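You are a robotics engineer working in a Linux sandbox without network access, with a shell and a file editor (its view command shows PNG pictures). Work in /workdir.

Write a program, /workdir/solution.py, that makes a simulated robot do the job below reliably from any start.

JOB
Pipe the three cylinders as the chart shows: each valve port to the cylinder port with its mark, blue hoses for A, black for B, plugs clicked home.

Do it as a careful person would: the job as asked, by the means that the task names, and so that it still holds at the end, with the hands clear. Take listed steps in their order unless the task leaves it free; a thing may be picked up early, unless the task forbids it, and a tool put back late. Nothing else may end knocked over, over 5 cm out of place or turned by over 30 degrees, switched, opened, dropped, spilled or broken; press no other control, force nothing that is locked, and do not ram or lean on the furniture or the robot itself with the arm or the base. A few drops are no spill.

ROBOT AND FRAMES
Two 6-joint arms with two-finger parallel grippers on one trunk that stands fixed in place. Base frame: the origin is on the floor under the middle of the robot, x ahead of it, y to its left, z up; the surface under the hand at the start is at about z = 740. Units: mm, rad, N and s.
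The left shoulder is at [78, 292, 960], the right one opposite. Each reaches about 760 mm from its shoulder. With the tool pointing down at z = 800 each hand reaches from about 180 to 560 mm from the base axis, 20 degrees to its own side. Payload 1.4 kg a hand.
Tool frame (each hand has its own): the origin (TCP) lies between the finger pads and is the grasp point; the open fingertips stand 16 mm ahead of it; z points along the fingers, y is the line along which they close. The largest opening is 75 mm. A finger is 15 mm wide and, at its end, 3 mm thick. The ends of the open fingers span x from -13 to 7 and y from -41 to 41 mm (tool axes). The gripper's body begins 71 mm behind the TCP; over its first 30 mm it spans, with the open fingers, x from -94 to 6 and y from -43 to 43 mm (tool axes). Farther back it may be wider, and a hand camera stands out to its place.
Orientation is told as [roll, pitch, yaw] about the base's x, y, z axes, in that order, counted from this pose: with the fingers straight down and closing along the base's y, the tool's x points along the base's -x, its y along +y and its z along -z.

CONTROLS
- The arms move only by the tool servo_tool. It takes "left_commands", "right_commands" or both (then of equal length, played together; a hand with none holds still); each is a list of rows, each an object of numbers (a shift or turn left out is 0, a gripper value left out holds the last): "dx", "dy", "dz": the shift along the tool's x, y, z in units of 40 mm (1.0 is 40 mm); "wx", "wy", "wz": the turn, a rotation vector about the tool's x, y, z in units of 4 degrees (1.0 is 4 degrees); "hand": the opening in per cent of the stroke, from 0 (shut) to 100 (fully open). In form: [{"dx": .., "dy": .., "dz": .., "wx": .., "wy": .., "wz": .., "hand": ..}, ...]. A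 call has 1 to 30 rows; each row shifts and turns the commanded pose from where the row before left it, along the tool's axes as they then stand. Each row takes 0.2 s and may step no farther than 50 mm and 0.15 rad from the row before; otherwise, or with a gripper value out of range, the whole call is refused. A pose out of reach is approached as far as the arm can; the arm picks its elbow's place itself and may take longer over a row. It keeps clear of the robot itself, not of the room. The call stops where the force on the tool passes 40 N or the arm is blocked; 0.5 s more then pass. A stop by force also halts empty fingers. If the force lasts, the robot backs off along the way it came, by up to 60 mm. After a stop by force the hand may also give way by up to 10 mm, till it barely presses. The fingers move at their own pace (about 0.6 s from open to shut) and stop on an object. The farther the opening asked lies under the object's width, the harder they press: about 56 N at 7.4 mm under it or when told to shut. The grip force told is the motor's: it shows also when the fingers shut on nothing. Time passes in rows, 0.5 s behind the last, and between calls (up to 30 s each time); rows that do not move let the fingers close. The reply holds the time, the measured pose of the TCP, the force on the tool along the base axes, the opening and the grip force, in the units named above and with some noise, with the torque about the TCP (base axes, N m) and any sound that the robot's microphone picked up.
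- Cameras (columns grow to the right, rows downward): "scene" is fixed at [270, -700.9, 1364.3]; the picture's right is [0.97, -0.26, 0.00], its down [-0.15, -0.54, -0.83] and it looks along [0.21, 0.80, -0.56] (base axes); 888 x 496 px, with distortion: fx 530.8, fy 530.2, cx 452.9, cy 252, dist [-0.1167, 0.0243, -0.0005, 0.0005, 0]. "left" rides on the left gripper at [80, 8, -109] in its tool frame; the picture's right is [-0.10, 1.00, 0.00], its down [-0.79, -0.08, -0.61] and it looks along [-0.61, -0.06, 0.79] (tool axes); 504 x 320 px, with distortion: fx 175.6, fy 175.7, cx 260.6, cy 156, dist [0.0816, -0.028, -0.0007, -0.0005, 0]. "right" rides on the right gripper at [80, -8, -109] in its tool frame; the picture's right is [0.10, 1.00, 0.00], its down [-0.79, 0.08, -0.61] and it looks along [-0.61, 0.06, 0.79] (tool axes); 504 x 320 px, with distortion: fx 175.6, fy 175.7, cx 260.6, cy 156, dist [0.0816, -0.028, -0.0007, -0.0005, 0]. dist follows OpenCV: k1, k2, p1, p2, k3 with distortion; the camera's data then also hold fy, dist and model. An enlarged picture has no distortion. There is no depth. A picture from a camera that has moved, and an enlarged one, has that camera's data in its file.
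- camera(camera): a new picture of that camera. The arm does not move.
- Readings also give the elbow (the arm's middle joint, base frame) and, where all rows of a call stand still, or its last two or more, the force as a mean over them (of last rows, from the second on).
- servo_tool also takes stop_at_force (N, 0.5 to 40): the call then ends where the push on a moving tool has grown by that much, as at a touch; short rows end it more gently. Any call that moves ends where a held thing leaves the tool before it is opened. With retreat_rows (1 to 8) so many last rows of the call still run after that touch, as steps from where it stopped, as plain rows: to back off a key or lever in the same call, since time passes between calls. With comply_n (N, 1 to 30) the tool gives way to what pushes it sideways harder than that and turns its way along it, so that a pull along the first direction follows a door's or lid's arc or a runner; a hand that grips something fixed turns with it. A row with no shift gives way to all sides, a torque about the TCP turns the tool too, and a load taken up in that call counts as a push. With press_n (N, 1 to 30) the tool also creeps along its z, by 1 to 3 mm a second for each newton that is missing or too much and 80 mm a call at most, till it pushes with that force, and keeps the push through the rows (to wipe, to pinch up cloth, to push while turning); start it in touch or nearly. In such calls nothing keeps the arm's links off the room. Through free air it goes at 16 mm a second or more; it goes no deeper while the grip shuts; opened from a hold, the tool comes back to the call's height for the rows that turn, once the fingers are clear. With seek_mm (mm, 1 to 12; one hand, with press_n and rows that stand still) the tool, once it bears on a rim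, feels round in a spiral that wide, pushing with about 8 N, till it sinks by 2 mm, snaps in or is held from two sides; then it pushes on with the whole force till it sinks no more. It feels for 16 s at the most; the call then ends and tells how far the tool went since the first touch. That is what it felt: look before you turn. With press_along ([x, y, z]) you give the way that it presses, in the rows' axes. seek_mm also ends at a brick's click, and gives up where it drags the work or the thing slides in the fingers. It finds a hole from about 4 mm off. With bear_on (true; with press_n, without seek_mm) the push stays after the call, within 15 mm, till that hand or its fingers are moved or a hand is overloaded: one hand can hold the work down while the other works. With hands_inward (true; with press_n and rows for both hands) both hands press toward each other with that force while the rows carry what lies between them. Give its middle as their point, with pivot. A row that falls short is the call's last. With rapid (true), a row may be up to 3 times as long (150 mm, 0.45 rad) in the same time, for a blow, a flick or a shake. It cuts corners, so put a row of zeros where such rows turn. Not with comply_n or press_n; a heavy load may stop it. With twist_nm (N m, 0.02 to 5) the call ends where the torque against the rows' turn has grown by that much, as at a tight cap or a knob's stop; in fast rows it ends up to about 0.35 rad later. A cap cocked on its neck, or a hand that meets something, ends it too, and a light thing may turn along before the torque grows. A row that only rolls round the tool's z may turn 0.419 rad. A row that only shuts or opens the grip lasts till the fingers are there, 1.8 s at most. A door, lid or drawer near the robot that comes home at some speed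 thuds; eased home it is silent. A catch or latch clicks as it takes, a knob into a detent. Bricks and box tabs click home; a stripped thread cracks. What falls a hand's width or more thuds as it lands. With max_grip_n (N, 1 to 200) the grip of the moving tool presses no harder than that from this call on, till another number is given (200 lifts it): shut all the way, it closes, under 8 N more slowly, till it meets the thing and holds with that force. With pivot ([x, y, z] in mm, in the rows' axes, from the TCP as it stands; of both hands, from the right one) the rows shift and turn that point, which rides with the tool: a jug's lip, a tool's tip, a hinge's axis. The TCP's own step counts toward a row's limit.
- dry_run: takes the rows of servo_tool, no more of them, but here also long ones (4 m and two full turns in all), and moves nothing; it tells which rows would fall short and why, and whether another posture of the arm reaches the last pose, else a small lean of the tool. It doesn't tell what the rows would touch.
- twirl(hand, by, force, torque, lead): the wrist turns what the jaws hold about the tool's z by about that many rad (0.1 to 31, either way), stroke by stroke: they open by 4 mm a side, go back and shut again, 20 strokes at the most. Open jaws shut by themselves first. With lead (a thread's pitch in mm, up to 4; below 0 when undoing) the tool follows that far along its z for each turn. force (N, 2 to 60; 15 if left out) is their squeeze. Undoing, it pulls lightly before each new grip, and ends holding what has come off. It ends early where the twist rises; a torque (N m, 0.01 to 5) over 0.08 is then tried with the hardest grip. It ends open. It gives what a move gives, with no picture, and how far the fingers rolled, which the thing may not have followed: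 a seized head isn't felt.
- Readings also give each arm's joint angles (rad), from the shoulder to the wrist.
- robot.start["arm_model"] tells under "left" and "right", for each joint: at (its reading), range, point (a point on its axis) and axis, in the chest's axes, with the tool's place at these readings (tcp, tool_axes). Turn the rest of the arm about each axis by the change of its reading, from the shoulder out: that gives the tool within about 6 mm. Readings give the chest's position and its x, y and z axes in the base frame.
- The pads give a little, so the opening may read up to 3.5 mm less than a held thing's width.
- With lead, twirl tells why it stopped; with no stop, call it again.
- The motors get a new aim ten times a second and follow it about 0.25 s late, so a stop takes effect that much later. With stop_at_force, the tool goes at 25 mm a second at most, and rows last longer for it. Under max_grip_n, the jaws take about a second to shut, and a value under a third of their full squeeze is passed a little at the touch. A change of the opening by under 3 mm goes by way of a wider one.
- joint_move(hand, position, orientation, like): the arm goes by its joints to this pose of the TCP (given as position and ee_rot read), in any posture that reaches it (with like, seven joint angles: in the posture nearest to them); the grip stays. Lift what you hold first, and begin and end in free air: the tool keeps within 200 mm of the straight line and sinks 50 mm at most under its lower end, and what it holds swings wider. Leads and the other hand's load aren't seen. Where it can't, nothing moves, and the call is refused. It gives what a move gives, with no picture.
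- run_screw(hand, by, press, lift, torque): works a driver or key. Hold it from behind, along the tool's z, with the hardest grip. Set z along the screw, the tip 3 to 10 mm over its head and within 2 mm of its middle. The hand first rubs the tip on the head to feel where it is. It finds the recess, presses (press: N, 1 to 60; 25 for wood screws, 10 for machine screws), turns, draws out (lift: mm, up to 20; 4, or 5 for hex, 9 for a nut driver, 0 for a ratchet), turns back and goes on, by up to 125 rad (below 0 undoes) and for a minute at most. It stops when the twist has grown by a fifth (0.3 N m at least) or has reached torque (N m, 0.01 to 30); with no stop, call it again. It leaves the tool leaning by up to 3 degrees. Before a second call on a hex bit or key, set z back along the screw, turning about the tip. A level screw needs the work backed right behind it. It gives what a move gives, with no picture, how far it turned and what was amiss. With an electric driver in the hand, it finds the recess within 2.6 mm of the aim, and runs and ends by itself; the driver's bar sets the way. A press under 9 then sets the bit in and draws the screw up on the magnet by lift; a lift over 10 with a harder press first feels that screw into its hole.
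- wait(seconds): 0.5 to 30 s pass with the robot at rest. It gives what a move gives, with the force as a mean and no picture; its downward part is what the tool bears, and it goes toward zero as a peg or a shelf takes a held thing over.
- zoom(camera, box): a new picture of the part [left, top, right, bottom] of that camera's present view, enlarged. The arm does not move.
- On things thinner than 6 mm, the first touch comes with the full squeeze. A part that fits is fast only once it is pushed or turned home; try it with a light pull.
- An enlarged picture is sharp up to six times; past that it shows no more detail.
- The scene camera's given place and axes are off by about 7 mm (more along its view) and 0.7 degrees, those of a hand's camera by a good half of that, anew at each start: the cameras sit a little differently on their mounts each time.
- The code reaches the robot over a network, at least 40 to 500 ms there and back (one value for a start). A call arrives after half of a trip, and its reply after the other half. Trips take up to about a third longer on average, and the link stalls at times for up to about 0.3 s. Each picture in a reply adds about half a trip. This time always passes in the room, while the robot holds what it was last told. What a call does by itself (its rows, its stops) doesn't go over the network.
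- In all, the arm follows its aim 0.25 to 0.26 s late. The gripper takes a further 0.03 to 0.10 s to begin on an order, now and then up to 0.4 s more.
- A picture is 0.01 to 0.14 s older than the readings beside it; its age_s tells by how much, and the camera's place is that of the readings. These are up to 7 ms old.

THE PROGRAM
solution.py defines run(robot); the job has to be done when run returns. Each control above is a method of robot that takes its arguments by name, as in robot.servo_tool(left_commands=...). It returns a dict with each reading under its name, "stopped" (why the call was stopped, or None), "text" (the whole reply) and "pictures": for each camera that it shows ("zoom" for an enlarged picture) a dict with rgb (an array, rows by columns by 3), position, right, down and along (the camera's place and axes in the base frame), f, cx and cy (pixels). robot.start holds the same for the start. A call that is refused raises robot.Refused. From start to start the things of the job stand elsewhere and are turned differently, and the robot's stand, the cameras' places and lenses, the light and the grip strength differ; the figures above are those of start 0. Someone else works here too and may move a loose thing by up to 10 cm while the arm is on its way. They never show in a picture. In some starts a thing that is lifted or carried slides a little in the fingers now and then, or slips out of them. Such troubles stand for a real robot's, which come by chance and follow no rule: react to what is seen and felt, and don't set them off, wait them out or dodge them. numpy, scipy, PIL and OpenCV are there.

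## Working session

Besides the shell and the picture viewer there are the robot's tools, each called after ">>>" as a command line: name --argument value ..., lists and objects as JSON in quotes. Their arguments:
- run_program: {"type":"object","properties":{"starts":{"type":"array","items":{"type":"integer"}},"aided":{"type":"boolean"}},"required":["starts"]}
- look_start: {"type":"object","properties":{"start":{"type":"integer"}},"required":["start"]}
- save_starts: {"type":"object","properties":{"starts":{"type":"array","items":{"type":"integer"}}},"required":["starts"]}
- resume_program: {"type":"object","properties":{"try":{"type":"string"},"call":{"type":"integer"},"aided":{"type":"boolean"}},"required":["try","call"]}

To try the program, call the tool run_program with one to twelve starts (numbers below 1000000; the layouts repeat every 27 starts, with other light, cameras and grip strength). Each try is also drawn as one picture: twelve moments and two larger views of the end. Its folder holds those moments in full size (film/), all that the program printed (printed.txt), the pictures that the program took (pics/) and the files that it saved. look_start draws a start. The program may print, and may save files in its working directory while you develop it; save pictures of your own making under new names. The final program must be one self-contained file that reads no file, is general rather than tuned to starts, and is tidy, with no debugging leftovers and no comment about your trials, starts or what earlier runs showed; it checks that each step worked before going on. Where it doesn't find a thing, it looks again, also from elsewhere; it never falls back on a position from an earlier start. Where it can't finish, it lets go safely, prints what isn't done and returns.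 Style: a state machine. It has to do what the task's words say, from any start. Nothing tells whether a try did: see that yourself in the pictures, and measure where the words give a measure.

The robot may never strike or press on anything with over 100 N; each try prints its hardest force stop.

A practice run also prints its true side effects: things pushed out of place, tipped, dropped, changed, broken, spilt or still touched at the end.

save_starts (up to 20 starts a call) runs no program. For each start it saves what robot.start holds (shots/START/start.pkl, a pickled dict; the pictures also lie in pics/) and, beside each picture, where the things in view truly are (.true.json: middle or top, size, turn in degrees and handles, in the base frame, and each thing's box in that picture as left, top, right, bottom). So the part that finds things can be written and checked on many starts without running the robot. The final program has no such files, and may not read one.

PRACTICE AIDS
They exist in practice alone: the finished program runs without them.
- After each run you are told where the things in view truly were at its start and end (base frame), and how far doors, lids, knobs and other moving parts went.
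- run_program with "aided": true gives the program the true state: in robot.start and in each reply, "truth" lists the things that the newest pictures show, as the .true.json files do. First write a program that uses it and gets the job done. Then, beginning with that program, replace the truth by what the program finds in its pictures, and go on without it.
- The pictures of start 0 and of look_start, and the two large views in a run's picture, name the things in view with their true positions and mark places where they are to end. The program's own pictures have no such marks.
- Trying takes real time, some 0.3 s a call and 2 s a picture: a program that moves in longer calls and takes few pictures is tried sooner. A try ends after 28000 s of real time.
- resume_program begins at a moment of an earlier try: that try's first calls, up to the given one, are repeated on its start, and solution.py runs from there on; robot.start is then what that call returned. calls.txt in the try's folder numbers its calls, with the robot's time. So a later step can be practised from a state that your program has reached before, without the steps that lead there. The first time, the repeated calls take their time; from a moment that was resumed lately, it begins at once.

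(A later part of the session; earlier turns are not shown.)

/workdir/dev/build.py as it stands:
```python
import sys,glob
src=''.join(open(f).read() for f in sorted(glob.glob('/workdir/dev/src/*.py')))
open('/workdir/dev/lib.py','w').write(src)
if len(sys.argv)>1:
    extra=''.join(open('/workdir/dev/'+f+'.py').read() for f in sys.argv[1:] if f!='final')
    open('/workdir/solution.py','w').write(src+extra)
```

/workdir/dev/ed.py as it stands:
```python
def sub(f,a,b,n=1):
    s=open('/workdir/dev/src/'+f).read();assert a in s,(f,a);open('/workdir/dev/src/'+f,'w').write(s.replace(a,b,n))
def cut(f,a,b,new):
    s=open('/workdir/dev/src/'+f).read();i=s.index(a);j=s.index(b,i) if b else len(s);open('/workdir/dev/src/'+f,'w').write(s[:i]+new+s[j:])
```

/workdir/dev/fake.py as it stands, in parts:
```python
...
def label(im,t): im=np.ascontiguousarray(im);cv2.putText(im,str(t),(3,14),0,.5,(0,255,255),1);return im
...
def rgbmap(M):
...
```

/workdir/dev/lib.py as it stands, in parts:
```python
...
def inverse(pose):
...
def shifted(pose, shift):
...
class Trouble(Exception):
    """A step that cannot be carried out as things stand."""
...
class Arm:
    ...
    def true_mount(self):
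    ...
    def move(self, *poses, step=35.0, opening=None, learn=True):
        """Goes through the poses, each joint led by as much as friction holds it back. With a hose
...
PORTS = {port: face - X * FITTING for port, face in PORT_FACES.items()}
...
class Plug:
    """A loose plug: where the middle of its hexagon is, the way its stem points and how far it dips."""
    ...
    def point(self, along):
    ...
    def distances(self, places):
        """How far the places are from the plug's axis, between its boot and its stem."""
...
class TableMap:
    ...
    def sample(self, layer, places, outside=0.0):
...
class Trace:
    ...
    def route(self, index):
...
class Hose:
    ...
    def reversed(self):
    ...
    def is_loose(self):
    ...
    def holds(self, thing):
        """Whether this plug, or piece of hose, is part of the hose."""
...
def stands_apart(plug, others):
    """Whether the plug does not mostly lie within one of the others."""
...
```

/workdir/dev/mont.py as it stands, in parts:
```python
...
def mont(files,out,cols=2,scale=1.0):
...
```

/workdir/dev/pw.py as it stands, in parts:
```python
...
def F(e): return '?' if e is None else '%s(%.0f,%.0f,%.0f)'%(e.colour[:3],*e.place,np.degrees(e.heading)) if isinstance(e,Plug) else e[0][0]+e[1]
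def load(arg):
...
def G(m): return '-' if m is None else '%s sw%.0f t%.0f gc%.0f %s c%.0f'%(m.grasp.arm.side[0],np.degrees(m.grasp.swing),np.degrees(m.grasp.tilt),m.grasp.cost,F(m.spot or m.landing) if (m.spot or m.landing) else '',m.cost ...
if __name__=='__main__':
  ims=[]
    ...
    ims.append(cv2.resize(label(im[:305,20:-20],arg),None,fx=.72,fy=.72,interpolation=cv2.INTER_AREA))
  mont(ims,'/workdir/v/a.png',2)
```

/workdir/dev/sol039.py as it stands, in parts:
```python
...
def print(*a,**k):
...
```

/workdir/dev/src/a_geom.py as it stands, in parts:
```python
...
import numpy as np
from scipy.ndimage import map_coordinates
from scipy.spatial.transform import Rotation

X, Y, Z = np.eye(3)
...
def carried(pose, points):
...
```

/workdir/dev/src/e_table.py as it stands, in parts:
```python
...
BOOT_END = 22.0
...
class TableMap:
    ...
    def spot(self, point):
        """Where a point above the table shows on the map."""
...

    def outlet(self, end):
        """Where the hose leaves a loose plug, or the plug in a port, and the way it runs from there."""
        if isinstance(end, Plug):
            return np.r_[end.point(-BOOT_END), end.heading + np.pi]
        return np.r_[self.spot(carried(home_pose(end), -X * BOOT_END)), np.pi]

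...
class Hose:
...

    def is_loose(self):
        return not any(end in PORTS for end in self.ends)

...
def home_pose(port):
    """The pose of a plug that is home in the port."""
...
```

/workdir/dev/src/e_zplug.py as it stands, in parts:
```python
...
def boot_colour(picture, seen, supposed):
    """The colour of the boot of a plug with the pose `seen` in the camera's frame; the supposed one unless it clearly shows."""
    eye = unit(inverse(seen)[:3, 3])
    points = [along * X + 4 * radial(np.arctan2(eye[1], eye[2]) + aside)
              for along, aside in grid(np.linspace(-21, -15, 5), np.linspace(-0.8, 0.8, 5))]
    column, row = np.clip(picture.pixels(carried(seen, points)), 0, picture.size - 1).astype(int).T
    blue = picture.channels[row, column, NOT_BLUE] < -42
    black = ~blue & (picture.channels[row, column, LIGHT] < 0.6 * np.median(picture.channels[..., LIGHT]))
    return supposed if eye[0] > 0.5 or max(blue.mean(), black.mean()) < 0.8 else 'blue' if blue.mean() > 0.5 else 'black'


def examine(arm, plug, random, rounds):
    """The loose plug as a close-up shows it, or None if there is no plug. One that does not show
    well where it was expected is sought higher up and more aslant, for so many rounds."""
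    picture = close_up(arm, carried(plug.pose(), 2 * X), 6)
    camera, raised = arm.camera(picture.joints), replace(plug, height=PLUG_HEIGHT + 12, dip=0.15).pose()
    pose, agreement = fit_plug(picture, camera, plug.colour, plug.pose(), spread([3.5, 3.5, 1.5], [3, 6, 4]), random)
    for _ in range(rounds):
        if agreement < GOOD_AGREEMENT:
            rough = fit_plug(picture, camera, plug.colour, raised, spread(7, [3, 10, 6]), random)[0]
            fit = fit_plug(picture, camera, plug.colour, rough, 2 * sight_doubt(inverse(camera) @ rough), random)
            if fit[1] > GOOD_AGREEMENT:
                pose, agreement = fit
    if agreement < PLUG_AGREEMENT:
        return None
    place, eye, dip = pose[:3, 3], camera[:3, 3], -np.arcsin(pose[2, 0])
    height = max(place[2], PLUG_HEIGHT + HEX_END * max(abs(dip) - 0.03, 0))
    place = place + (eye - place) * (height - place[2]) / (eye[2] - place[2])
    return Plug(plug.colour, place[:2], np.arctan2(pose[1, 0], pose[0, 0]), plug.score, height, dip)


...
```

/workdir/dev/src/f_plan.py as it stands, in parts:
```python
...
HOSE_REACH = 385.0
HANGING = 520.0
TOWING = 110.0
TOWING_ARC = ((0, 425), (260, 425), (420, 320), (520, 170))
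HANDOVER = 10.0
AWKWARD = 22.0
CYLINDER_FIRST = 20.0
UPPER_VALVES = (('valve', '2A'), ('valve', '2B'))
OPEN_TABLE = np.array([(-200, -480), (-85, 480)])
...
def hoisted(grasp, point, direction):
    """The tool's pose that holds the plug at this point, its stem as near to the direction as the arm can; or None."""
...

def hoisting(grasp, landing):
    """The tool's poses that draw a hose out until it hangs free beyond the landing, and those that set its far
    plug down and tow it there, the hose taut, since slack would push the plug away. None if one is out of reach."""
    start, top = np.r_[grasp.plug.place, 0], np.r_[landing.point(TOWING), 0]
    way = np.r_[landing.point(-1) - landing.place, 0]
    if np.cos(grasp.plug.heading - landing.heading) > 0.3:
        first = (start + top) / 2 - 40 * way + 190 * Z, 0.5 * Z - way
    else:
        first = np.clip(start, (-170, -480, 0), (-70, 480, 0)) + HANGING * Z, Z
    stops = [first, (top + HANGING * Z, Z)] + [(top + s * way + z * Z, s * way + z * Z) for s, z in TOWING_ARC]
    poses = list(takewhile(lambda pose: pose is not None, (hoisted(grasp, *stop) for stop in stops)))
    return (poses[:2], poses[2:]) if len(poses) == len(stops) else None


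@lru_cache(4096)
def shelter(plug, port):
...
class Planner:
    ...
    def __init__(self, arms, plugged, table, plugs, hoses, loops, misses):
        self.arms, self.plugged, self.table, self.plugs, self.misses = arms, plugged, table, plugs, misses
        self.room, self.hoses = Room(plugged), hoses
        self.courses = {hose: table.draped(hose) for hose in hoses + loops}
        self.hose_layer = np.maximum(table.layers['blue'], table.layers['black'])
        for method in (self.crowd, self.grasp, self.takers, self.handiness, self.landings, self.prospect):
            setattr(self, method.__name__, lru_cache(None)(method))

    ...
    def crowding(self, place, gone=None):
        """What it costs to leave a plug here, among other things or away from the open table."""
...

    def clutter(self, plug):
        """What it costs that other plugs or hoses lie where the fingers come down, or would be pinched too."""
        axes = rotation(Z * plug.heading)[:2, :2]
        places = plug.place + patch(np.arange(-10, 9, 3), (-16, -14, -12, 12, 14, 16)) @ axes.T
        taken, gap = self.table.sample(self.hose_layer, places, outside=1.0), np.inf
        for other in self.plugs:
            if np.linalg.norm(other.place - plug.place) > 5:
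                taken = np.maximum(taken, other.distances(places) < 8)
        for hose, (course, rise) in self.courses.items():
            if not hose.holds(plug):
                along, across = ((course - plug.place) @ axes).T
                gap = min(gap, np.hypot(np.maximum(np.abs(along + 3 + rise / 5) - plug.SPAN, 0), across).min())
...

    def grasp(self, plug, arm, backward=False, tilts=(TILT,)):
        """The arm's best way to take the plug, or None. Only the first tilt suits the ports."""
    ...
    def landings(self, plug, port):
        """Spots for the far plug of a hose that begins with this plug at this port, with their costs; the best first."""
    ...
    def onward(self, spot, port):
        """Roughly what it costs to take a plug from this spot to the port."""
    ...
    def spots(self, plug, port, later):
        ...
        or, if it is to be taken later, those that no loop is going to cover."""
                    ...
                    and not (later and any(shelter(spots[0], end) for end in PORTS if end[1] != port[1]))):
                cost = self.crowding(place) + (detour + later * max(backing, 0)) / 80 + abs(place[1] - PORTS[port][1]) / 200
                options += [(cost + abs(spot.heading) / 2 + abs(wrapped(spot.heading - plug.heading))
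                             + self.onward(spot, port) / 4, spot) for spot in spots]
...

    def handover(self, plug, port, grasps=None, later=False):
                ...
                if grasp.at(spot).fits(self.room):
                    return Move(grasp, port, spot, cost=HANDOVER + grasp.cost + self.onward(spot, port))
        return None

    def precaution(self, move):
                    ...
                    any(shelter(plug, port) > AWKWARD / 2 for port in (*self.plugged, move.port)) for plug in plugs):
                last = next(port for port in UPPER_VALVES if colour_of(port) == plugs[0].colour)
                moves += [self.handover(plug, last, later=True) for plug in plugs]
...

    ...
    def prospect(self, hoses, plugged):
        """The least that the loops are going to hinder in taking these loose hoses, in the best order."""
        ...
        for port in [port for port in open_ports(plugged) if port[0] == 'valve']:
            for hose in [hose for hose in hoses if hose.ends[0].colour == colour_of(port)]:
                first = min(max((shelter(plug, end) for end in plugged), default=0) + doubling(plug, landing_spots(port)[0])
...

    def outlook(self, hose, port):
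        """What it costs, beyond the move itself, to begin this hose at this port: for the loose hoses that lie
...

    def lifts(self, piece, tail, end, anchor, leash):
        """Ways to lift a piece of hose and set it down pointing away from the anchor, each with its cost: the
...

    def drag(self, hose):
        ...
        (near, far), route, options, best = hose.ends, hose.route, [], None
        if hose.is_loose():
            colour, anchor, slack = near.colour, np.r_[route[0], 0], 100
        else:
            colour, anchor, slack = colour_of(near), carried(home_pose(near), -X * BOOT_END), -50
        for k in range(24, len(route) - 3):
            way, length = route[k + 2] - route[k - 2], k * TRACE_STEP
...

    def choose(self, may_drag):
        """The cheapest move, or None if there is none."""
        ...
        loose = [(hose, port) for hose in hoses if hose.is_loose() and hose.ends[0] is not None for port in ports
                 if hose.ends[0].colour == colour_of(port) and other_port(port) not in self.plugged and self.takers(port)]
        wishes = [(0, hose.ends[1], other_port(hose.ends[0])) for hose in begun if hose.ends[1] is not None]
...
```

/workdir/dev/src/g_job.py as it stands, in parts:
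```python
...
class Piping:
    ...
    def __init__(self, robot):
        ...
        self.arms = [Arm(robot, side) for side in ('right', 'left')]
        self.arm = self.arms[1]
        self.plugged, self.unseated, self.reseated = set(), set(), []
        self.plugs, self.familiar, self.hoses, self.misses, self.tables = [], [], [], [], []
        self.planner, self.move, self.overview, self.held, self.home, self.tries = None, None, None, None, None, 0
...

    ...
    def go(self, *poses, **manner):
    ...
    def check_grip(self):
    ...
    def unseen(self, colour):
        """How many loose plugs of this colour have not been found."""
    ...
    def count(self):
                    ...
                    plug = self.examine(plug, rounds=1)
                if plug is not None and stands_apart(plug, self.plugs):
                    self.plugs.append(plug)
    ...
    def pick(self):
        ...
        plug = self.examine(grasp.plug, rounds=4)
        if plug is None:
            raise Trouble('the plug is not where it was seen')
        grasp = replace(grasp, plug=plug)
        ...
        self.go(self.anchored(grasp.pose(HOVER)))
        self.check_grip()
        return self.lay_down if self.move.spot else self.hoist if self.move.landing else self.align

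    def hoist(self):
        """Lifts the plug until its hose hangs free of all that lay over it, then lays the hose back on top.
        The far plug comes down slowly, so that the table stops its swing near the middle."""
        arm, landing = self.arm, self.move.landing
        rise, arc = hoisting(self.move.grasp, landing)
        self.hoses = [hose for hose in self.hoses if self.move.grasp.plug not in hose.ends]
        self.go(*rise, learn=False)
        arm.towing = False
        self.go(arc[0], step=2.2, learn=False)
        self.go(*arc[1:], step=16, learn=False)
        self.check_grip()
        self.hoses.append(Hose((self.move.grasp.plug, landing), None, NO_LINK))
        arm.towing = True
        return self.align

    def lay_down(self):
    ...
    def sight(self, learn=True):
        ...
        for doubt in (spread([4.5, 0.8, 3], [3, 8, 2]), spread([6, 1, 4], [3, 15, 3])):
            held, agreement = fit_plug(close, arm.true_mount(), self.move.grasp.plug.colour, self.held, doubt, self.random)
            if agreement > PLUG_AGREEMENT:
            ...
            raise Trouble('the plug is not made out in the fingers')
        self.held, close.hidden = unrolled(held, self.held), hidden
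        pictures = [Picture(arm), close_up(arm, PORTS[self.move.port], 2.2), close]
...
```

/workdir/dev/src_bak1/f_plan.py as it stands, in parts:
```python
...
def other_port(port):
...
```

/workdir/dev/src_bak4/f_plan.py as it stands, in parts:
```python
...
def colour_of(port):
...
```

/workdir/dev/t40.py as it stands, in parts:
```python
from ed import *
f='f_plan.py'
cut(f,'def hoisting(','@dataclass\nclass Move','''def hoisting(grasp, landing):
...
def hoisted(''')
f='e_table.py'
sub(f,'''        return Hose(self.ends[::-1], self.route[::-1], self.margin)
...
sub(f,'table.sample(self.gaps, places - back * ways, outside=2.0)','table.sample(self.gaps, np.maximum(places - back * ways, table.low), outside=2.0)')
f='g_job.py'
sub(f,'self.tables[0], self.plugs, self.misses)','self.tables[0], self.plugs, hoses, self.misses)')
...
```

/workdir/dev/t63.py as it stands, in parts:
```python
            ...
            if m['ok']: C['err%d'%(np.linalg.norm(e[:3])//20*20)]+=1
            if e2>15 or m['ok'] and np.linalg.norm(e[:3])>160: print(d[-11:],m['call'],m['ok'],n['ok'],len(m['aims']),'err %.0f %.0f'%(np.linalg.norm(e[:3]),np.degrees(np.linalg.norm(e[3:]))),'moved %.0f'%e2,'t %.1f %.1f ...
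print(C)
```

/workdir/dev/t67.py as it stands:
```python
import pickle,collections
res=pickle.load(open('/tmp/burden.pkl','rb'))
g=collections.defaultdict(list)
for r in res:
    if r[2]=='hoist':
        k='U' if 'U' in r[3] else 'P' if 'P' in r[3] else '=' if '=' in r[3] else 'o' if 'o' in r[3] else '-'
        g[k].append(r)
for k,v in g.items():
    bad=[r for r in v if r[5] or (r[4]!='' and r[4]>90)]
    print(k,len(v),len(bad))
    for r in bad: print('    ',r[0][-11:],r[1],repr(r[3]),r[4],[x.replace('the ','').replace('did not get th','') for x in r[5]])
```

```bash
cd /workdir/dev; sed -i 's/LIGHT\] < 0.6 \* np.median/LIGHT] < 0.75 * np.median/' src/e_zplug.py; python3 build.py; python3 t75.py | cut -c1-400; ls -la /tmp/burden.pkl || (sed -i 's/Pool(4)/Pool(2)/' t66.py; python3 t66.py); python3 t67.py | cut -c1-170
```

```text
('align', 'black', 'None') 9
('align', 'black', 'black') 233
('align', 'black', 'blue') 1
('align', 'blue', 'blue') 240
('count', 'black', 'None') 185
('count', 'black', 'black') 582
('count', 'black', 'blue') 32
('count', 'blue', 'None') 57
('count', 'blue', 'black') 1
('count', 'blue', 'blue') 128
('enter', 'black', 'black') 261
('enter', 'black', 'blue') 1
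('enter', 'blue', 'blue') 271
('pick', 'black', 'None') 12
('pick', 'black', 'black') 304
('pick', 'black', 'blue') 1
('pick', 'blue', 'None') 5
('pick', 'blue', 'blue') 341
[('036_start39', 104, 'count', 'blue', 'black', 0.48, -0.46), ('039_start64', 551, 'pick', 'black', 'blue', 0.5, -0.67), ('039_start64', 553, 'align', 'black', 'blue', 0.74, -0.88), ('039_start64', 558, 'enter', 'black', 'blue', 0.77, -0.88)]
[('036_start38', 186, 0.37, -0.64), ('036_start54', 211, 0.41, -0.65), ('036_start54', 211, 0.37, -0.87), ('037_start43', 478, 0.41, -0.22), ('037_start43', 478, 0.41, -0.21)]
-rw-r--r-- 1 agent agent 11066 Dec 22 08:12 /tmp/burden.pkl
- 206 50
     034_start25 577 '' 112 []
     034_start26 593 ''  ['align: plug sits too badly in fi']
     034_start27 255 ''  ['hoist: left arm ere: h']
     034_start27 338 ''  ['hoist: left arm ere: h']
     034_start27 483 '' 999 []
     034_start28 50 ''  ['hoist: right arm ere: ']
     034_start28 199 ''  ['hoist: right arm ere: ']
     034_start28 497 ''  ['hoist: right arm ere: ']
     034_start28 779 ''  ['lay_down: right arm er', 'lay_down: right arm er', 'lay_down: right arm er']
     034_start29 307 '' 113 []
     034_start30 391 ''  ['hoist: right arm ere: ']
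     034_start33 514 '' 120 []
     034_start34 264 ''  ['lay_down: right arm er', 'lay_down: right arm er']
     034_start34 331 '' 115 []
     036_start36 201 '' 96 []
     036_start39 111 '' 225 []
     036_start53 210 ''  ['align: plug sits too badly in fi']
     036_start54 419 '' 999 []
     036_start55 44 '' 203 []
     036_start55 128 ''  ['hoist: right arm ere: ', 'lay_down: right arm er', 'lay_down: right arm er', 'lay_down: right arm er', 'thud']
     037_start40 134 '' 115 []
     037_start41 504 '' 999 []
     037_start43 722 ''  ['hoist: left arm ere: h']
     037_start43 1350 ''  ['hoist: left arm ere: h']
     037_start43 1395 ''  ['hoist: left arm ere: h']
     037_start43 1442 '' 999 []
     037_start44 349 '' 999 []
     037_start45 239 '' 154 []
     037_start48 163 ''  ['thud']
     037_start48 309 '' 153 []
     037_start48 384 '' 104 []
     039_start50 349 '' 122 []
     039_start57 591 '' 525 []
     039_start58 44 '' 100 []
     039_start58 356 '' 96 ['thud']
     039_start59 106 '' 999 []
     039_start62 326 ''  ['hoist: left arm ere: h']
     039_start64 206 '' 999 []
     039_start64 631 ''  ['hoist: left arm ere: h']
     039_start64 704 ''  ['hoist: left arm ere: h', 'thud']
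     039_start64 781 ''  ['hoist: left arm ere: h']
     039_start64 866 ''  ['hoist: left arm ere: h']
     039_start64 947 ''  ['hoist: left arm ere: h']
     039_start64 1032 ''  ['hoist: left arm ere: h']
     039_start64 1117 ''  ['hoist: left arm ere: h']
     039_start64 1202 ''  ['hoist: left arm ere: h']
     039_start64 1307 ''  ['hoist: left arm ere: h']
     039_start64 1659 ''  ['hoist: left arm ere: h']
     039_start64 1770 ''  ['hoist: left arm ere: h']
     039_start64 1847 ''  ['hoist: left arm ere: h']
P 25 6
     034_start28 297 'o o P '  ['hoist: right arm ere: ']
     034_start28 334 'o P '  ['hoist: right arm ere: ']
     034_start28 583 '= P '  ['hoist: right arm ere: ']
     034_start28 632 '= P '  ['hoist: right arm ere: ', 'thud']
     036_start53 438 'P ' 91 []
     039_start57 212 'P ' 999 []
U 16 3
     037_start43 325 'U P ' 999 []
     039_start57 865 'U ' 999 []
     039_start62 426 'oU ' 8 ['thud']
o 28 4
     034_start28 683 'oo '  ['hoist: right arm ere: ']
     037_start48 98 'o ' 147 []
     037_start49 443 'oo '  ['hoist: left arm ere: h', 'lay_down: left arm ere']
     039_start63 288 'o ' 138 []
= 11 5
     034_start28 534 '= '  ['hoist: right arm ere: ']
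     034_start28 736 '== '  ['hoist: right arm ere: ']
     036_start35 361 '= o '  ['hoist: left arm ere: h']
     037_start46 242 '= o '  ['align: plug sits too badly in fi']
     037_start47 48 '= '  ['lay_down: right arm er']
```

```bash
cd /workdir/dev; cat > /tmp/e.py <<'E'
from ed import *
sub('e_zplug.py','''    place, eye, dip = pose[:3, 3]''','''    colour = boot_colour(picture, inverse(camera) @ pose, plug.colour)
    place, eye, dip = pose[:3, 3]''')
sub('e_zplug.py','return Plug(plug.colour, place[:2]','return Plug(colour, place[:2]')
sub('g_job.py','if plug is not None and stands_apart(plug, self.plugs):','if plug is not None and self.unseen(plug.colour) > 0 and stands_apart(plug, self.plugs):')
sub('g_job.py','''        if plug is None:
            raise Trouble('the plug is not where''','''        if plug is None or plug.colour != grasp.plug.colour:
            raise Trouble('the plug is not where''')
sub('g_job.py','''        arm = self.arm
        self.check_grip()
        close =''','''        arm, colour = self.arm, colour_of(self.move.port)
        self.check_grip()
        close =''')
sub('g_job.py','arm.true_mount(), self.move.grasp.plug.colour, self.held','arm.true_mount(), colour, self.held')
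sub('g_job.py','''        self.held, close.hidden = unrolled''','''        if boot_colour(close, inverse(arm.true_mount()) @ held, colour) != colour:
            raise Trouble(f'the plug in the fingers is not a {colour} one')
        self.held, close.hidden = unrolled''')
# hoist
cut('f_plan.py','def hoisting(','@lru_cache(4096)','''def hoisting(grasp, landing):
    """The tool's poses that draw a hose out, those that hang it free beyond the landing, and those that set its far
    plug down and tow it there, the hose taut, since slack would push the plug away. None if one is out of reach."""
    start, top = np.r_[grasp.plug.place, 0], np.r_[landing.point(TOWING), 0]
    way = np.r_[landing.point(-1) - landing.place, 0]
    if np.cos(grasp.plug.heading - landing.heading) > 0.3:
        drawn, hanging = [((start + top) / 2 - 40 * way + 190 * Z, 0.5 * Z - way)], [top]
    else:
        drawn, hanging = [], [np.clip(start, (-170, -480, 0), (-70, 480, 0)), top]
    stages = (drawn, [(place + HANGING * Z, Z) for place in hanging], [(top + s * way + z * Z, s * way + z * Z) for s, z in TOWING_ARC])
    poses = [list(takewhile(lambda pose: pose is not None, (hoisted(grasp, *stop) for stop in stops))) for stops in stages]
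    return poses if sum(map(len, poses)) == sum(map(len, stages)) else None


''')
cut('g_job.py','    def hoist(self):','        self.check_grip()\n        self.hoses.append','''    def hoist(self):
        """Lifts the plug until its hose hangs free of all that lay over it, then lays the hose back on top.
        The far plug leaves the table and comes down again slowly, so that it does not swing."""
        arm, landing = self.arm, self.move.landing
        drawn, hanging, arc = hoisting(self.move.grasp, landing)
        self.hoses = [hose for hose in self.hoses if self.move.grasp.plug not in hose.ends]
        self.go(*drawn, shifted(hanging[0], -LIFT_OFF * Z), learn=False)
        for pose in (shifted(hanging[0], -LIFT_OFF / 2 * Z), hanging[0]):
            self.go(pose, step=2.2, learn=False)
        for pose in hanging[1:]:
            self.go(pose, step=10, learn=False)
        arm.towing = False
        self.go(arc[0], step=2.2, learn=False)
        self.go(*arc[1:], step=16, learn=False)
''')
sub('f_plan.py','HANGING = 520.0\n','HANGING = 520.0\nLIFT_OFF = 100.0\n')
# burden
cut('f_plan.py','    def outlook(self','    def lifts(','''    def burden(self, hose):
        """What it costs to lift this hose from under the loose hoses and plugs that lie on top of it."""
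        covered = hose.route[self.table.sample(next(filter(None, hose.ends)).colour, hose.route) < 0.35]
        others = [other for other in self.hoses if not other.holds(hose.ends[0])]
        hoses = sum((np.linalg.norm(covered[:, None] - other.route, axis=2) < 3.5).any() for other in others)
        plugs = sum((end.distances(covered) < 5).any() for other in others for end in other.ends if isinstance(end, Plug))
        return BURDEN * (hoses + plugs / 3)

    def outlook(self, hose, port):
        """What it costs, beyond the move itself, to begin this hose at this port: for what lies
        on top of it, and for the hoses that its loop is going to cover."""
        plugged = frozenset(end for begun in (*self.plugged, port) for end in (begun, other_port(begun)))
        others = frozenset(other for other in self.hoses if other.is_loose() and not other.holds(hose.ends[0]))
        return (self.landings(hose.ends[0], port)[0][0] + self.burden(hose) + self.prospect(others, plugged)
                - hose.route[:, 0].mean() / 40 + CYLINDER_FIRST * (port[0] == 'cylinder'))

''')
sub('f_plan.py','AWKWARD = 22.0\n','AWKWARD = 22.0\nBURDEN = 40.0\n')
sub('f_plan.py','next(filter(None, hose.ends)).colour','hose.ends[0].colour')
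E
PYTHONPATH=. python3 /tmp/e.py; python3 build.py; cat > t76.py <<'E'
from pw import *
from multiprocessing import Pool
res=pickle.load(open('/tmp/burden.pkl','rb'))
def job(r):
    try: M,P,H,PL=load('%s:%d'%(r[0],r[1]))
    except Exception as e: return str(r[:2])+repr(e)
    m=PL.choose(True)
    if m is None: return '%s:%d none'%(r[0],r[1])
    hs=[h for h in H+[h.reversed() for h in H] if h.is_loose() and h.ends[0] is not None]
    me=[h for h in hs if h.ends[0] is m.grasp.plug]
    return '%s:%d %s %r n%d -> %s %s %s B%s | %s'%(r[0],r[1],r[2],r[3],len(M.plugged),F(m.grasp.plug),m.port and F(m.port),G(m),me and round(PL.burden(me[0])),[(h.ends[0].colour[:3],round(PL.burden(h))) for h in H if h.is_loose() and h.ends[0] is not None])
if __name__=='__main__':
    with Pool(2) as P:
        for l in P.imap(job,[r for r in res if 'U' in r[3]]): print(l)
E
time python3 t76.py | sed 's/np.int64//g' | cut -c1-230
```

```text
034_start25:466 hoist 'oU ' n8 -> bla(-89,-252,-43) v2B r sw0 t30 gc6 bla(-105,-384,-90) c55 B40 | [('blu', 40), ('bla', 40)]
034_start26:417 hoist 'U P ' n8 -> bla(-37,-189,-63) v2B r sw24 t30 gc6 bla(-130,-384,-90) c53 B40 | [('blu', 40), ('bla', 40)]
034_start31:205 hand 'U ' n6 -> blu(-215,142,89) v1A r sw0 t30 gc0 blu(-160,30,35) c51 B0 | [('blu', 0), ('blu', 40), ('bla', 40)]
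034_start31:287 hoist 'UU ' n8 -> bla(-85,291,27) v2B r sw0 t30 gc2 bla(-130,-384,-90) c55 B40 | [('blu', 40), ('bla', 40)]
036_start38:373 hoist 'Uo ' n8 -> bla(-104,-1,-29) v2B r sw0 t30 gc0 bla(-105,-384,-90) c70 B40 | [('blu', 53), ('bla', 40)]
036_start52:351 hoist 'Uo ' n8 -> bla(-124,32,-16) v2B r sw0 t30 gc0 bla(-130,-384,-90) c58 B40 | [('blu', 53), ('bla', 40)]
036_start61:221 hoist 'U ' n6 -> bla(-86,259,87) v1B l sw-12 t30 gc9 bla(-105,422,90) c28 B0 | [('blu', 0), ('bla', 40), ('bla', 0)]
037_start40:219 hand 'U ' n4 -> blu(-163,105,82) v2A r sw0 t30 gc8 blu(-185,300,70) c18 B40 | [('blu', 40), ('blu', 40), ('bla', 40), ('bla', 0)]
037_start40:236 hoist 'U ' n4 -> blu(-140,125,77) v2A l sw-12 t30 gc1 blu(-135,360,70) c11 B40 | [('blu', 40), ('blu', 40), ('bla', 93), ('bla', 0)]
037_start43:325 hoist 'U P ' n8 -> bla(-113,-234,-79) v2B r sw0 t30 gc0 bla(-130,-384,-90) c59 B40 | [('blu', 40), ('bla', 40)]
037_start44:284 hoist 'U = ' n4 -> bla(-92,347,99) v2B l sw-12 t30 gc1 bla(-160,330,100) c25 B40 | [('blu', 0), ('blu', 40), ('bla', 0), ('bla', 40)]
037_start49:638 hoist 'U ' n8 -> blu(-137,-243,-28) v2A r sw0 t30 gc8 blu(-110,30,0) c43 B0 | [('blu', 0), ('bla', 40)]
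039_start51:167 hand 'U ' n2 -> bla(-140,271,88) v2B l sw-12 t30 gc1 bla(-185,300,70) c23 B40 | [('blu', 0), ('blu', 0), ('bla', 40), ('bla', 0), ('bla', 0)]
039_start51:292 hand 'Uo ' n4 -> blu(-164,136,76) v2A r sw0 t30 gc3 blu(-135,30,70) c14 B40 | [('blu', 0), ('blu', 40), ('bla', 53), ('bla', 13)]
039_start51:373 hand '== Uo ' n6 -> blu(-188,-284,-89) v1A r sw0 t30 gc0 blu(-110,-30,0) c74 B40 | [('blu', 40), ('blu', 40), ('bla', 80)]
039_start57:100 hand 'U P ' n2 -> bla(-89,-157,-51) v2B r sw0 t30 gc0 bla(-110,-270,-70) c10 B40 | [('blu', 40), ('blu', 0), ('bla', 40), ('bla', 0), ('bla', 0)]
039_start57:865 hoist 'U ' n8 -> bla(-158,-363,-73) v2B r sw0 t30 gc4 bla(-130,-384,-90) c58 B40 | [('blu', 40), ('bla', 40)]
039_start58:287 hoist 'UU ' n8 -> bla(-94,262,67) v2B r sw0 t30 gc2 bla(-130,-384,-90) c56 B40 | [('blu', 40), ('bla', 40)]
039_start59:193 hand 'U ' n4 -> bla(-167,273,85) v2B l sw0 t30 gc15 bla(-185,360,35) c38 B40 | [('blu', 0), ('blu', 0), ('bla', 40), ('bla', 0)]
039_start59:258 hoist '= UU ' n6 -> blu(-168,337,79) v1A l sw0 t30 gc0 blu(-125,425,90) c61 B40 | [('blu', 40), ('blu', 40), ('bla', 40)]
039_start62:214 hoist 'U ' n4 -> bla(-175,206,101) v1B l sw-24 t30 gc3 bla(-105,422,90) c39 B0 | [('blu', 0), ('blu', 40), ('bla', 0), ('bla', 40)]
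039_start62:413 hand 'U ' n8 -> blu(-220,127,104) v2A r sw0 t30 gc1 blu(-110,30,35) c63 B40 | [('blu', 40), ('bla', 40)]
039_start62:426 hoist 'oU ' n8 -> blu(-101,34,19) v2A l sw0 t30 gc0 blu(-130,384,90) c51 B40 | [('blu', 40), ('bla', 40)]
039_start64:522 hoist 'U P ' n8 -> bla(-215,-242,-91) v2B r sw0 t30 gc0 bla(-150,-384,-90) c73 B40 | [('blu', 0), ('bla', 40)]
real	1m26.691s
user	2m41.345s
sys	0m3.840s
```

```bash
cd /workdir/dev; cat > t77.py <<'E'
from pw import *
res=pickle.load(open('/tmp/burden.pkl','rb'));ims=[];data=[]
for r in [r for r in res if 'U' in r[3] or 'o' in r[3]]:
    try: M,P,H,PL=load('%s:%d'%(r[0],r[1]))
    except Exception: continue
    col=lambda h:next(e.colour if isinstance(e,Plug) else colour_of(e) for e in h.ends if e)
    rgb=rgbmap(M)
    for a in H:
        for b in H:
            if col(a)=='blue' and col(b)=='black':
                d=np.linalg.norm(a.route[:,None]-b.route,axis=2);c=np.flatnonzero(d.min(1)<3.5)
                if len(c):
                    for run in np.split(c,np.flatnonzero(np.diff(c)>2)+1):
                        i=run[d[run].min(1).argmin()];p=(a.route[i]-M.low).astype(int)
                        cut=lambda L:np.pad(L,((30,30),(30,30))+((0,0),)*(L.ndim-2))[p[0]:p[0]+60,p[1]:p[1]+60]
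                        data.append(dict(name='%s:%d'%(r[0][-2:],r[1]),rgb=cut(rgb),blue=cut(M.layers['blue']),black=cut(M.layers['black']),a=a.route-M.low-p+30,b=b.route-M.low-p+30,i=i,j=d[i].argmin(),run=run))
pickle.dump(data,open('/tmp/cross.pkl','wb'));print(len(data))
E
python3 t77.py; cat > t78.py <<'E'
from fake import *
D=pickle.load(open('/tmp/cross.pkl','rb'));ims=[];k0=int(sys.argv[1])
for k,d in list(enumerate(D))[k0:k0+60]:
    s=lambda L,r:map_coordinates(L,r.T,order=1)
    dd=np.linalg.norm(d['a'][:,None]-d['b'],axis=2)
    ins=lambda r:(np.abs(r-30)<28).all(1)
    ca=(dd.min(1)<3.5)&ins(d['a']);cb=(dd.min(0)<3.5)&ins(d['b'])
    im=cv2.resize((d['rgb'][6:-6,6:-6]*255).astype(np.uint8),None,fx=3,fy=3,interpolation=cv2.INTER_CUBIC)
    im=label(im,'%d %s'%(k,d['name']));cv2.putText(im,'u%.1f k%.1f'%(s(d['blue'],d['a'][ca]).min(),s(d['black'],d['b'][cb]).min()),(3,138),0,.5,(0,0,255),1);ims.append(im)
mont(ims,'/workdir/v/a.png',10)
E
python3 t78.py 0
```

```text
129
```

View /workdir/v/a.png

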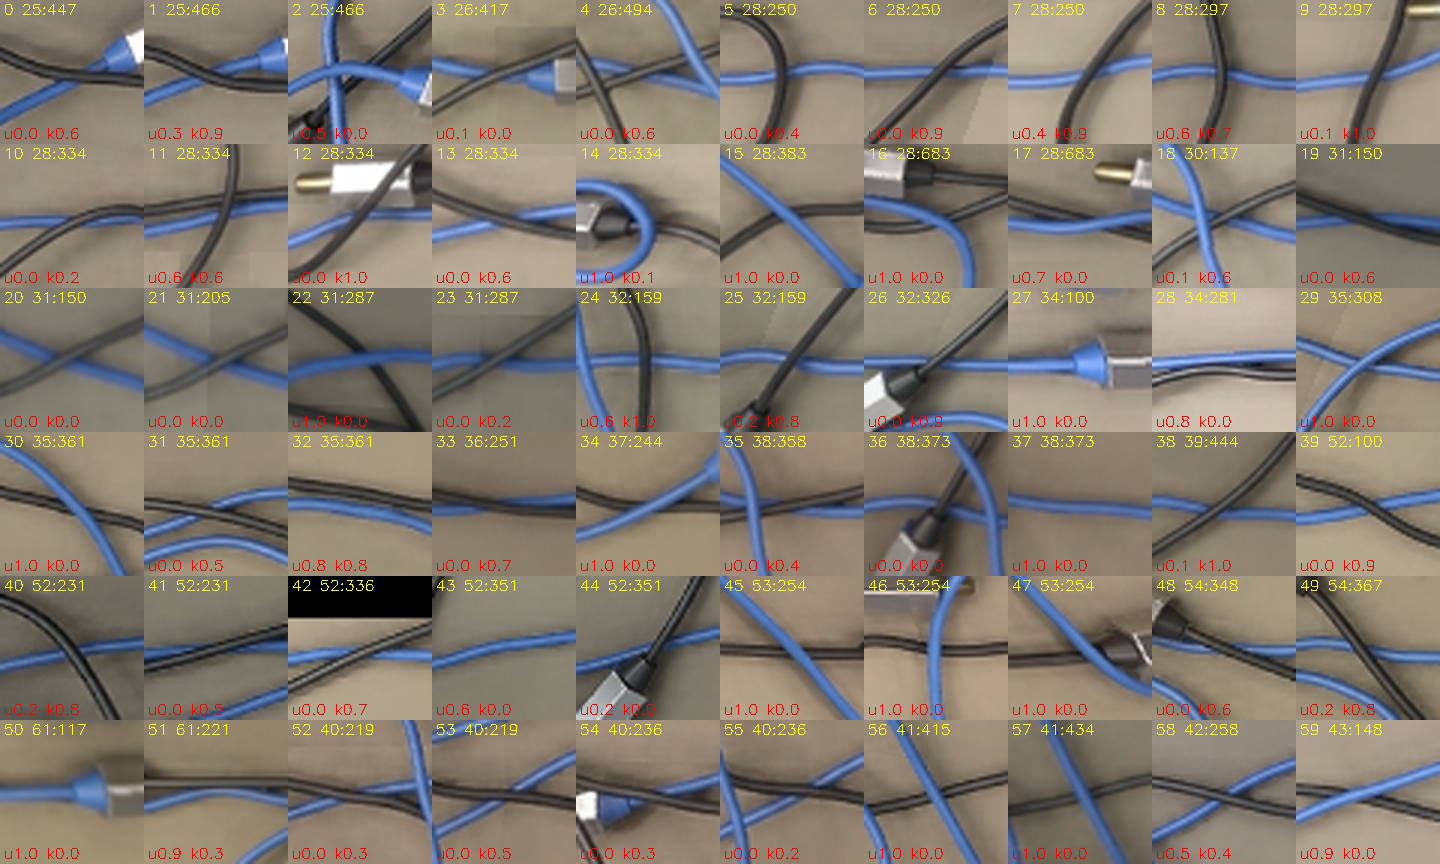

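```bash
cd /workdir/dev; cat > t78.py <<'E'
from fake import *
D=pickle.load(open('/tmp/cross.pkl','rb'));ims=[];k0=int(sys.argv[1])
fine=lambda r:np.linspace(r[:-1],r[1:],5,endpoint=False,axis=1).reshape(-1,2)
for k,d in list(enumerate(D))[k0:k0+70]:
    s=lambda L,r:map_coordinates(L,r.T,order=1)
    a,b=fine(d['a']),fine(d['b']);dd=np.linalg.norm(a[:,None]-b,axis=2)
    ins=lambda r:(np.abs(r-30)<20).all(1)
    ca=(dd.min(1)<1.5)&ins(a)
    im=cv2.resize((d['rgb'][6:-6,6:-6]*255).astype(np.uint8),None,fx=3,fy=3,interpolation=cv2.INTER_CUBIC)
    im=label(im,'%d %s'%(k,d['name']));v=s(d['blue'],a[ca]);cv2.putText(im,'%.1f %.1f'%(v.min(),v.mean()) if ca.any() else '-',(3,138),0,.6,(0,0,255),2);ims.append(im)
mont(ims,'/workdir/v/a.png',10)
E
ls /tmp/cross.pkl /tmp/burden.pkl; python3 t78.py 59
```

```text
/tmp/burden.pkl
/tmp/cross.pkl
```

View /workdir/v/a.png

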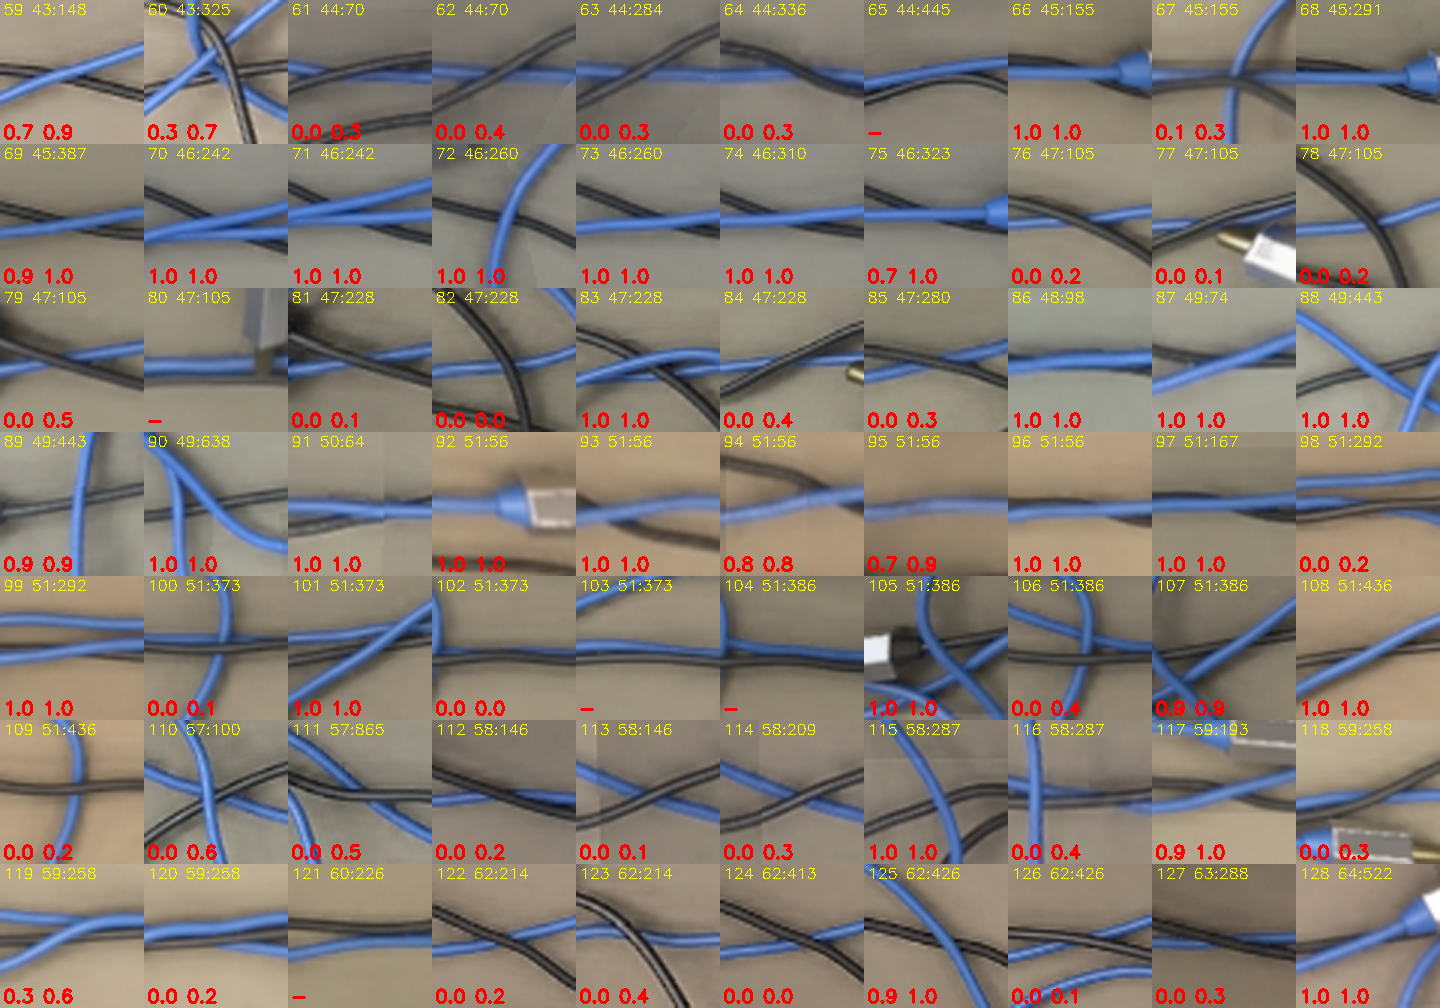

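```bash
cd /workdir/dev; cat > /tmp/e.py <<'E'
from ed import *
sub('a_geom.py','from scipy.ndimage import map_coordinates\n','from scipy.ndimage import map_coordinates\nfrom scipy.spatial.distance import cdist\n')
sub('e_table.py','''    def outlet(self, end):''','''    def lies_under(self, hose, other):
        """Whether the other hose is seen to lie across this one: a blue hose shows a gap under a black one."""
        blue, black = (np.linspace(one.route[:-1], one.route[1:], 5, endpoint=False, axis=1).reshape(-1, 2)
                       for one in ((hose, other) if hose.colour() == 'blue' else (other, hose)))
        near = np.flatnonzero((cdist(blue, black) < 1.5).any(1))
        crossings = np.split(near, np.flatnonzero(np.diff(near) > 5) + 1) if len(near) else []
        return hose.colour() != other.colour() and any(
            (self.sample('blue', blue[crossing]).min() < 0.5) == (hose.colour() == 'blue') for crossing in crossings)

    def outlet(self, end):''')
sub('e_table.py','''    def is_loose(self):''','''    def colour(self):
        end = next(filter(None, self.ends))
        return end.colour if isinstance(end, Plug) else colour_of(end)

    def is_loose(self):''')
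cut('f_plan.py','    def burden(self','    def outlook(','''    def burden(self, hose):
        """What it costs to lift this hose from under the hoses and plugs that lie on top of it."""
        hidden = hose.route[self.table.sample(hose.colour(), hose.route) < 0.35]
        plugs = sum((plug.distances(hidden) < 5).any() for plug in self.plugs if not hose.holds(plug))
        return BURDEN * (len(self.covers(hose.ends[0])) + plugs / 3)

''')
sub('f_plan.py','''    def clutter(self, plug):''','''    def covers(self, plug):
        """The hoses that lie on top of this plug's hose."""
        return [other for hose in self.hoses if hose.holds(plug) for other in self.hoses if self.table.lies_under(hose, other)]

    def weaving(self, plug, place):
        """What it costs to carry the plug to this place over a hose that lies on top of its own."""
        way = np.linspace(plug.place, place, 60)
        return BURDEN * any((cdist(way, other.route) < 8).any() for other in self.covers(plug))

    def clutter(self, plug):''')
sub('f_plan.py','(self.crowd, self.grasp,','(self.crowd, self.covers, self.grasp,')
sub('f_plan.py','''                cost = self.crowding(place) + (detour + later * max(backing, 0)) / 80 + abs(place[1] - PORTS[port][1]) / 200
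''','''                cost = (self.crowding(place) + self.weaving(plug, place) + abs(place[1] - PORTS[port][1]) / 200
                        + (detour + later * max(backing, 0)) / 80)
''')
sub('f_plan.py','''cost=HANDOVER + grasp.cost + self.onward(spot, port))''','''cost=HANDOVER + grasp.cost + self.onward(spot, port)
                                + self.weaving(plug, spot.place))''')
sub('f_plan.py','''        if hose.is_loose():
            colour, anchor, slack = near.colour, np.r_[route[0], 0], 100
        else:
            colour, anchor, slack = colour_of(near), carried(home_pose(near), -X * BOOT_END), -50
''','''        colour = hose.colour()
        anchor, slack = (np.r_[route[0], 0], 100) if hose.is_loose() else (carried(home_pose(near), -X * BOOT_END), -50)
''')
sub('f_plan.py','if hose.ends[0].colour == colour_of(port)]','if hose.colour() == colour_of(port)]')
sub('f_plan.py','if hose.ends[0].colour == colour_of(port) and','if hose.colour() == colour_of(port) and')
sub('f_plan.py','if colour_of(port) == plugs[0].colour)','if colour_of(port) == hose.colour())')
E
PYTHONPATH=. python3 /tmp/e.py; python3 build.py; time python3 t76.py | sed 's/np.int64//g' | cut -c4-200
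```

```text
_start25:466 hoist 'oU ' n8 -> bla(-89,-252,-43) v2B r sw0 t30 gc6 bla(-105,-384,-90) c55 B40 | [('blu', 40), ('bla', 40)]
_start26:417 hoist 'U P ' n8 -> bla(-37,-189,-63) v2B r sw24 t30 gc6 bla(-130,-384,-90) c13 B0 | [('blu', 40), ('bla', 0)]
_start31:205 hand 'U ' n6 -> blu(-215,142,89) v1A r sw0 t30 gc0 blu(-160,30,35) c51 B0 | [('blu', 0), ('blu', 40), ('bla', 0)]
_start31:287 hoist 'UU ' n8 -> bla(-85,291,27) v2B r sw0 t30 gc2 bla(-130,-384,-90) c55 B40 | [('blu', 40), ('bla', 40)]
_start38:373 hoist 'Uo ' n8 -> bla(-104,-1,-29) v2B r sw0 t30 gc0 bla(-105,-384,-90) c70 B40 | [('blu', 53), ('bla', 40)]
_start52:351 hoist 'Uo ' n8 -> bla(-124,32,-16) v2B r sw0 t30 gc0 bla(-130,-384,-90) c58 B40 | [('blu', 53), ('bla', 40)]
_start61:221 hoist 'U ' n6 -> bla(-86,259,87) v1B l sw-12 t30 gc9 bla(-105,422,90) c28 B0 | [('blu', 0), ('bla', 0), ('bla', 0)]
_start40:219 hand 'U ' n4 -> blu(-163,105,82) v2A r sw0 t30 gc8 blu(-185,300,70) c18 B40 | [('blu', 40), ('blu', 40), ('bla', 0), ('bla', 0)]
_start40:236 hoist 'U ' n4 -> blu(-140,125,77) v2A l sw-12 t30 gc1 blu(-135,360,70) c11 B40 | [('blu', 40), ('blu', 40), ('bla', 13), ('bla', 0)]
_start43:325 hoist 'U P ' n8 -> bla(-113,-234,-79) v2B r sw0 t30 gc0 bla(-130,-384,-90) c19 B0 | [('blu', 40), ('bla', 0)]
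_start44:284 hoist 'U = ' n4 -> bla(-92,347,99) v1B l sw-12 t30 gc1 bla(-105,422,90) c16 B0 | [('blu', 0), ('blu', 40), ('bla', 0), ('bla', 0)]
_start49:638 hoist 'U ' n8 -> blu(-137,-243,-28) v2A r sw0 t30 gc8 blu(-110,30,0) c43 B0 | [('blu', 0), ('bla', 40)]
_start51:167 hand 'U ' n2 -> bla(-140,271,88) v2B l sw-12 t30 gc1 bla(-185,300,70) c23 B40 | [('blu', 0), ('blu', 0), ('bla', 40), ('bla', 0), ('bla', 0)]
_start51:292 hand 'Uo ' n4 -> blu(-164,136,76) v2A r sw0 t30 gc3 blu(-135,30,70) c14 B40 | [('blu', 0), ('blu', 40), ('bla', 53), ('bla', 13)]
_start51:373 hand '== Uo ' n6 -> blu(-188,-284,-89) v1A r sw0 t30 gc0 blu(-110,-30,0) c74 B40 | [('blu', 40), ('blu', 40), ('bla', 40)]
_start57:100 hand 'U P ' n2 -> bla(-89,-157,-51) v3B r sw0 t30 gc0 bla(-105,-460,-90) c27 B0 | [('blu', 40), ('blu', 0), ('bla', 0), ('bla', 0), ('bla', 0)]
_start57:865 hoist 'U ' n8 -> bla(-158,-363,-73) v2B r sw0 t30 gc4 bla(-130,-384,-90) c18 B0 | [('blu', 40), ('bla', 0)]
_start58:287 hoist 'UU ' n8 -> bla(-94,262,67) v2B r sw0 t30 gc2 bla(-130,-384,-90) c56 B40 | [('blu', 40), ('bla', 40)]
_start59:193 hand 'U ' n4 -> bla(-167,273,85) v2B l sw0 t30 gc15 bla(-135,360,0) c35 B40 | [('blu', 0), ('blu', 0), ('bla', 40), ('bla', 0)]
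_start59:258 hoist '= UU ' n6 -> blu(-168,337,79) v1A l sw0 t30 gc0 blu(-125,425,90) c61 B40 | [('blu', 40), ('blu', 40), ('bla', 0)]
_start62:214 hoist 'U ' n4 -> bla(-36,221,92) v1B l sw-12 t30 gc5 bla(-105,422,90) c18 B0 | [('blu', 40), ('blu', 40), ('bla', 0), ('bla', 0)]
_start62:413 hand 'U ' n8 -> bla(-221,-238,-83) v2B r sw0 t30 gc7 bla(-105,-384,-90) c25 B0 | [('blu', 40), ('bla', 0)]
_start62:426 hoist 'oU ' n8 -> blu(-101,34,19) v2A l sw0 t30 gc0 blu(-130,384,90) c51 B40 | [('blu', 40), ('bla', 40)]
_start64:522 hoist 'U P ' n8 -> bla(-215,-242,-91) v2B r sw0 t30 gc0 bla(-150,-384,-90) c73 B40 | [('blu', 0), ('bla', 40)]
real	2m39.939s
user	3m43.316s
sys	0m5.461s
```

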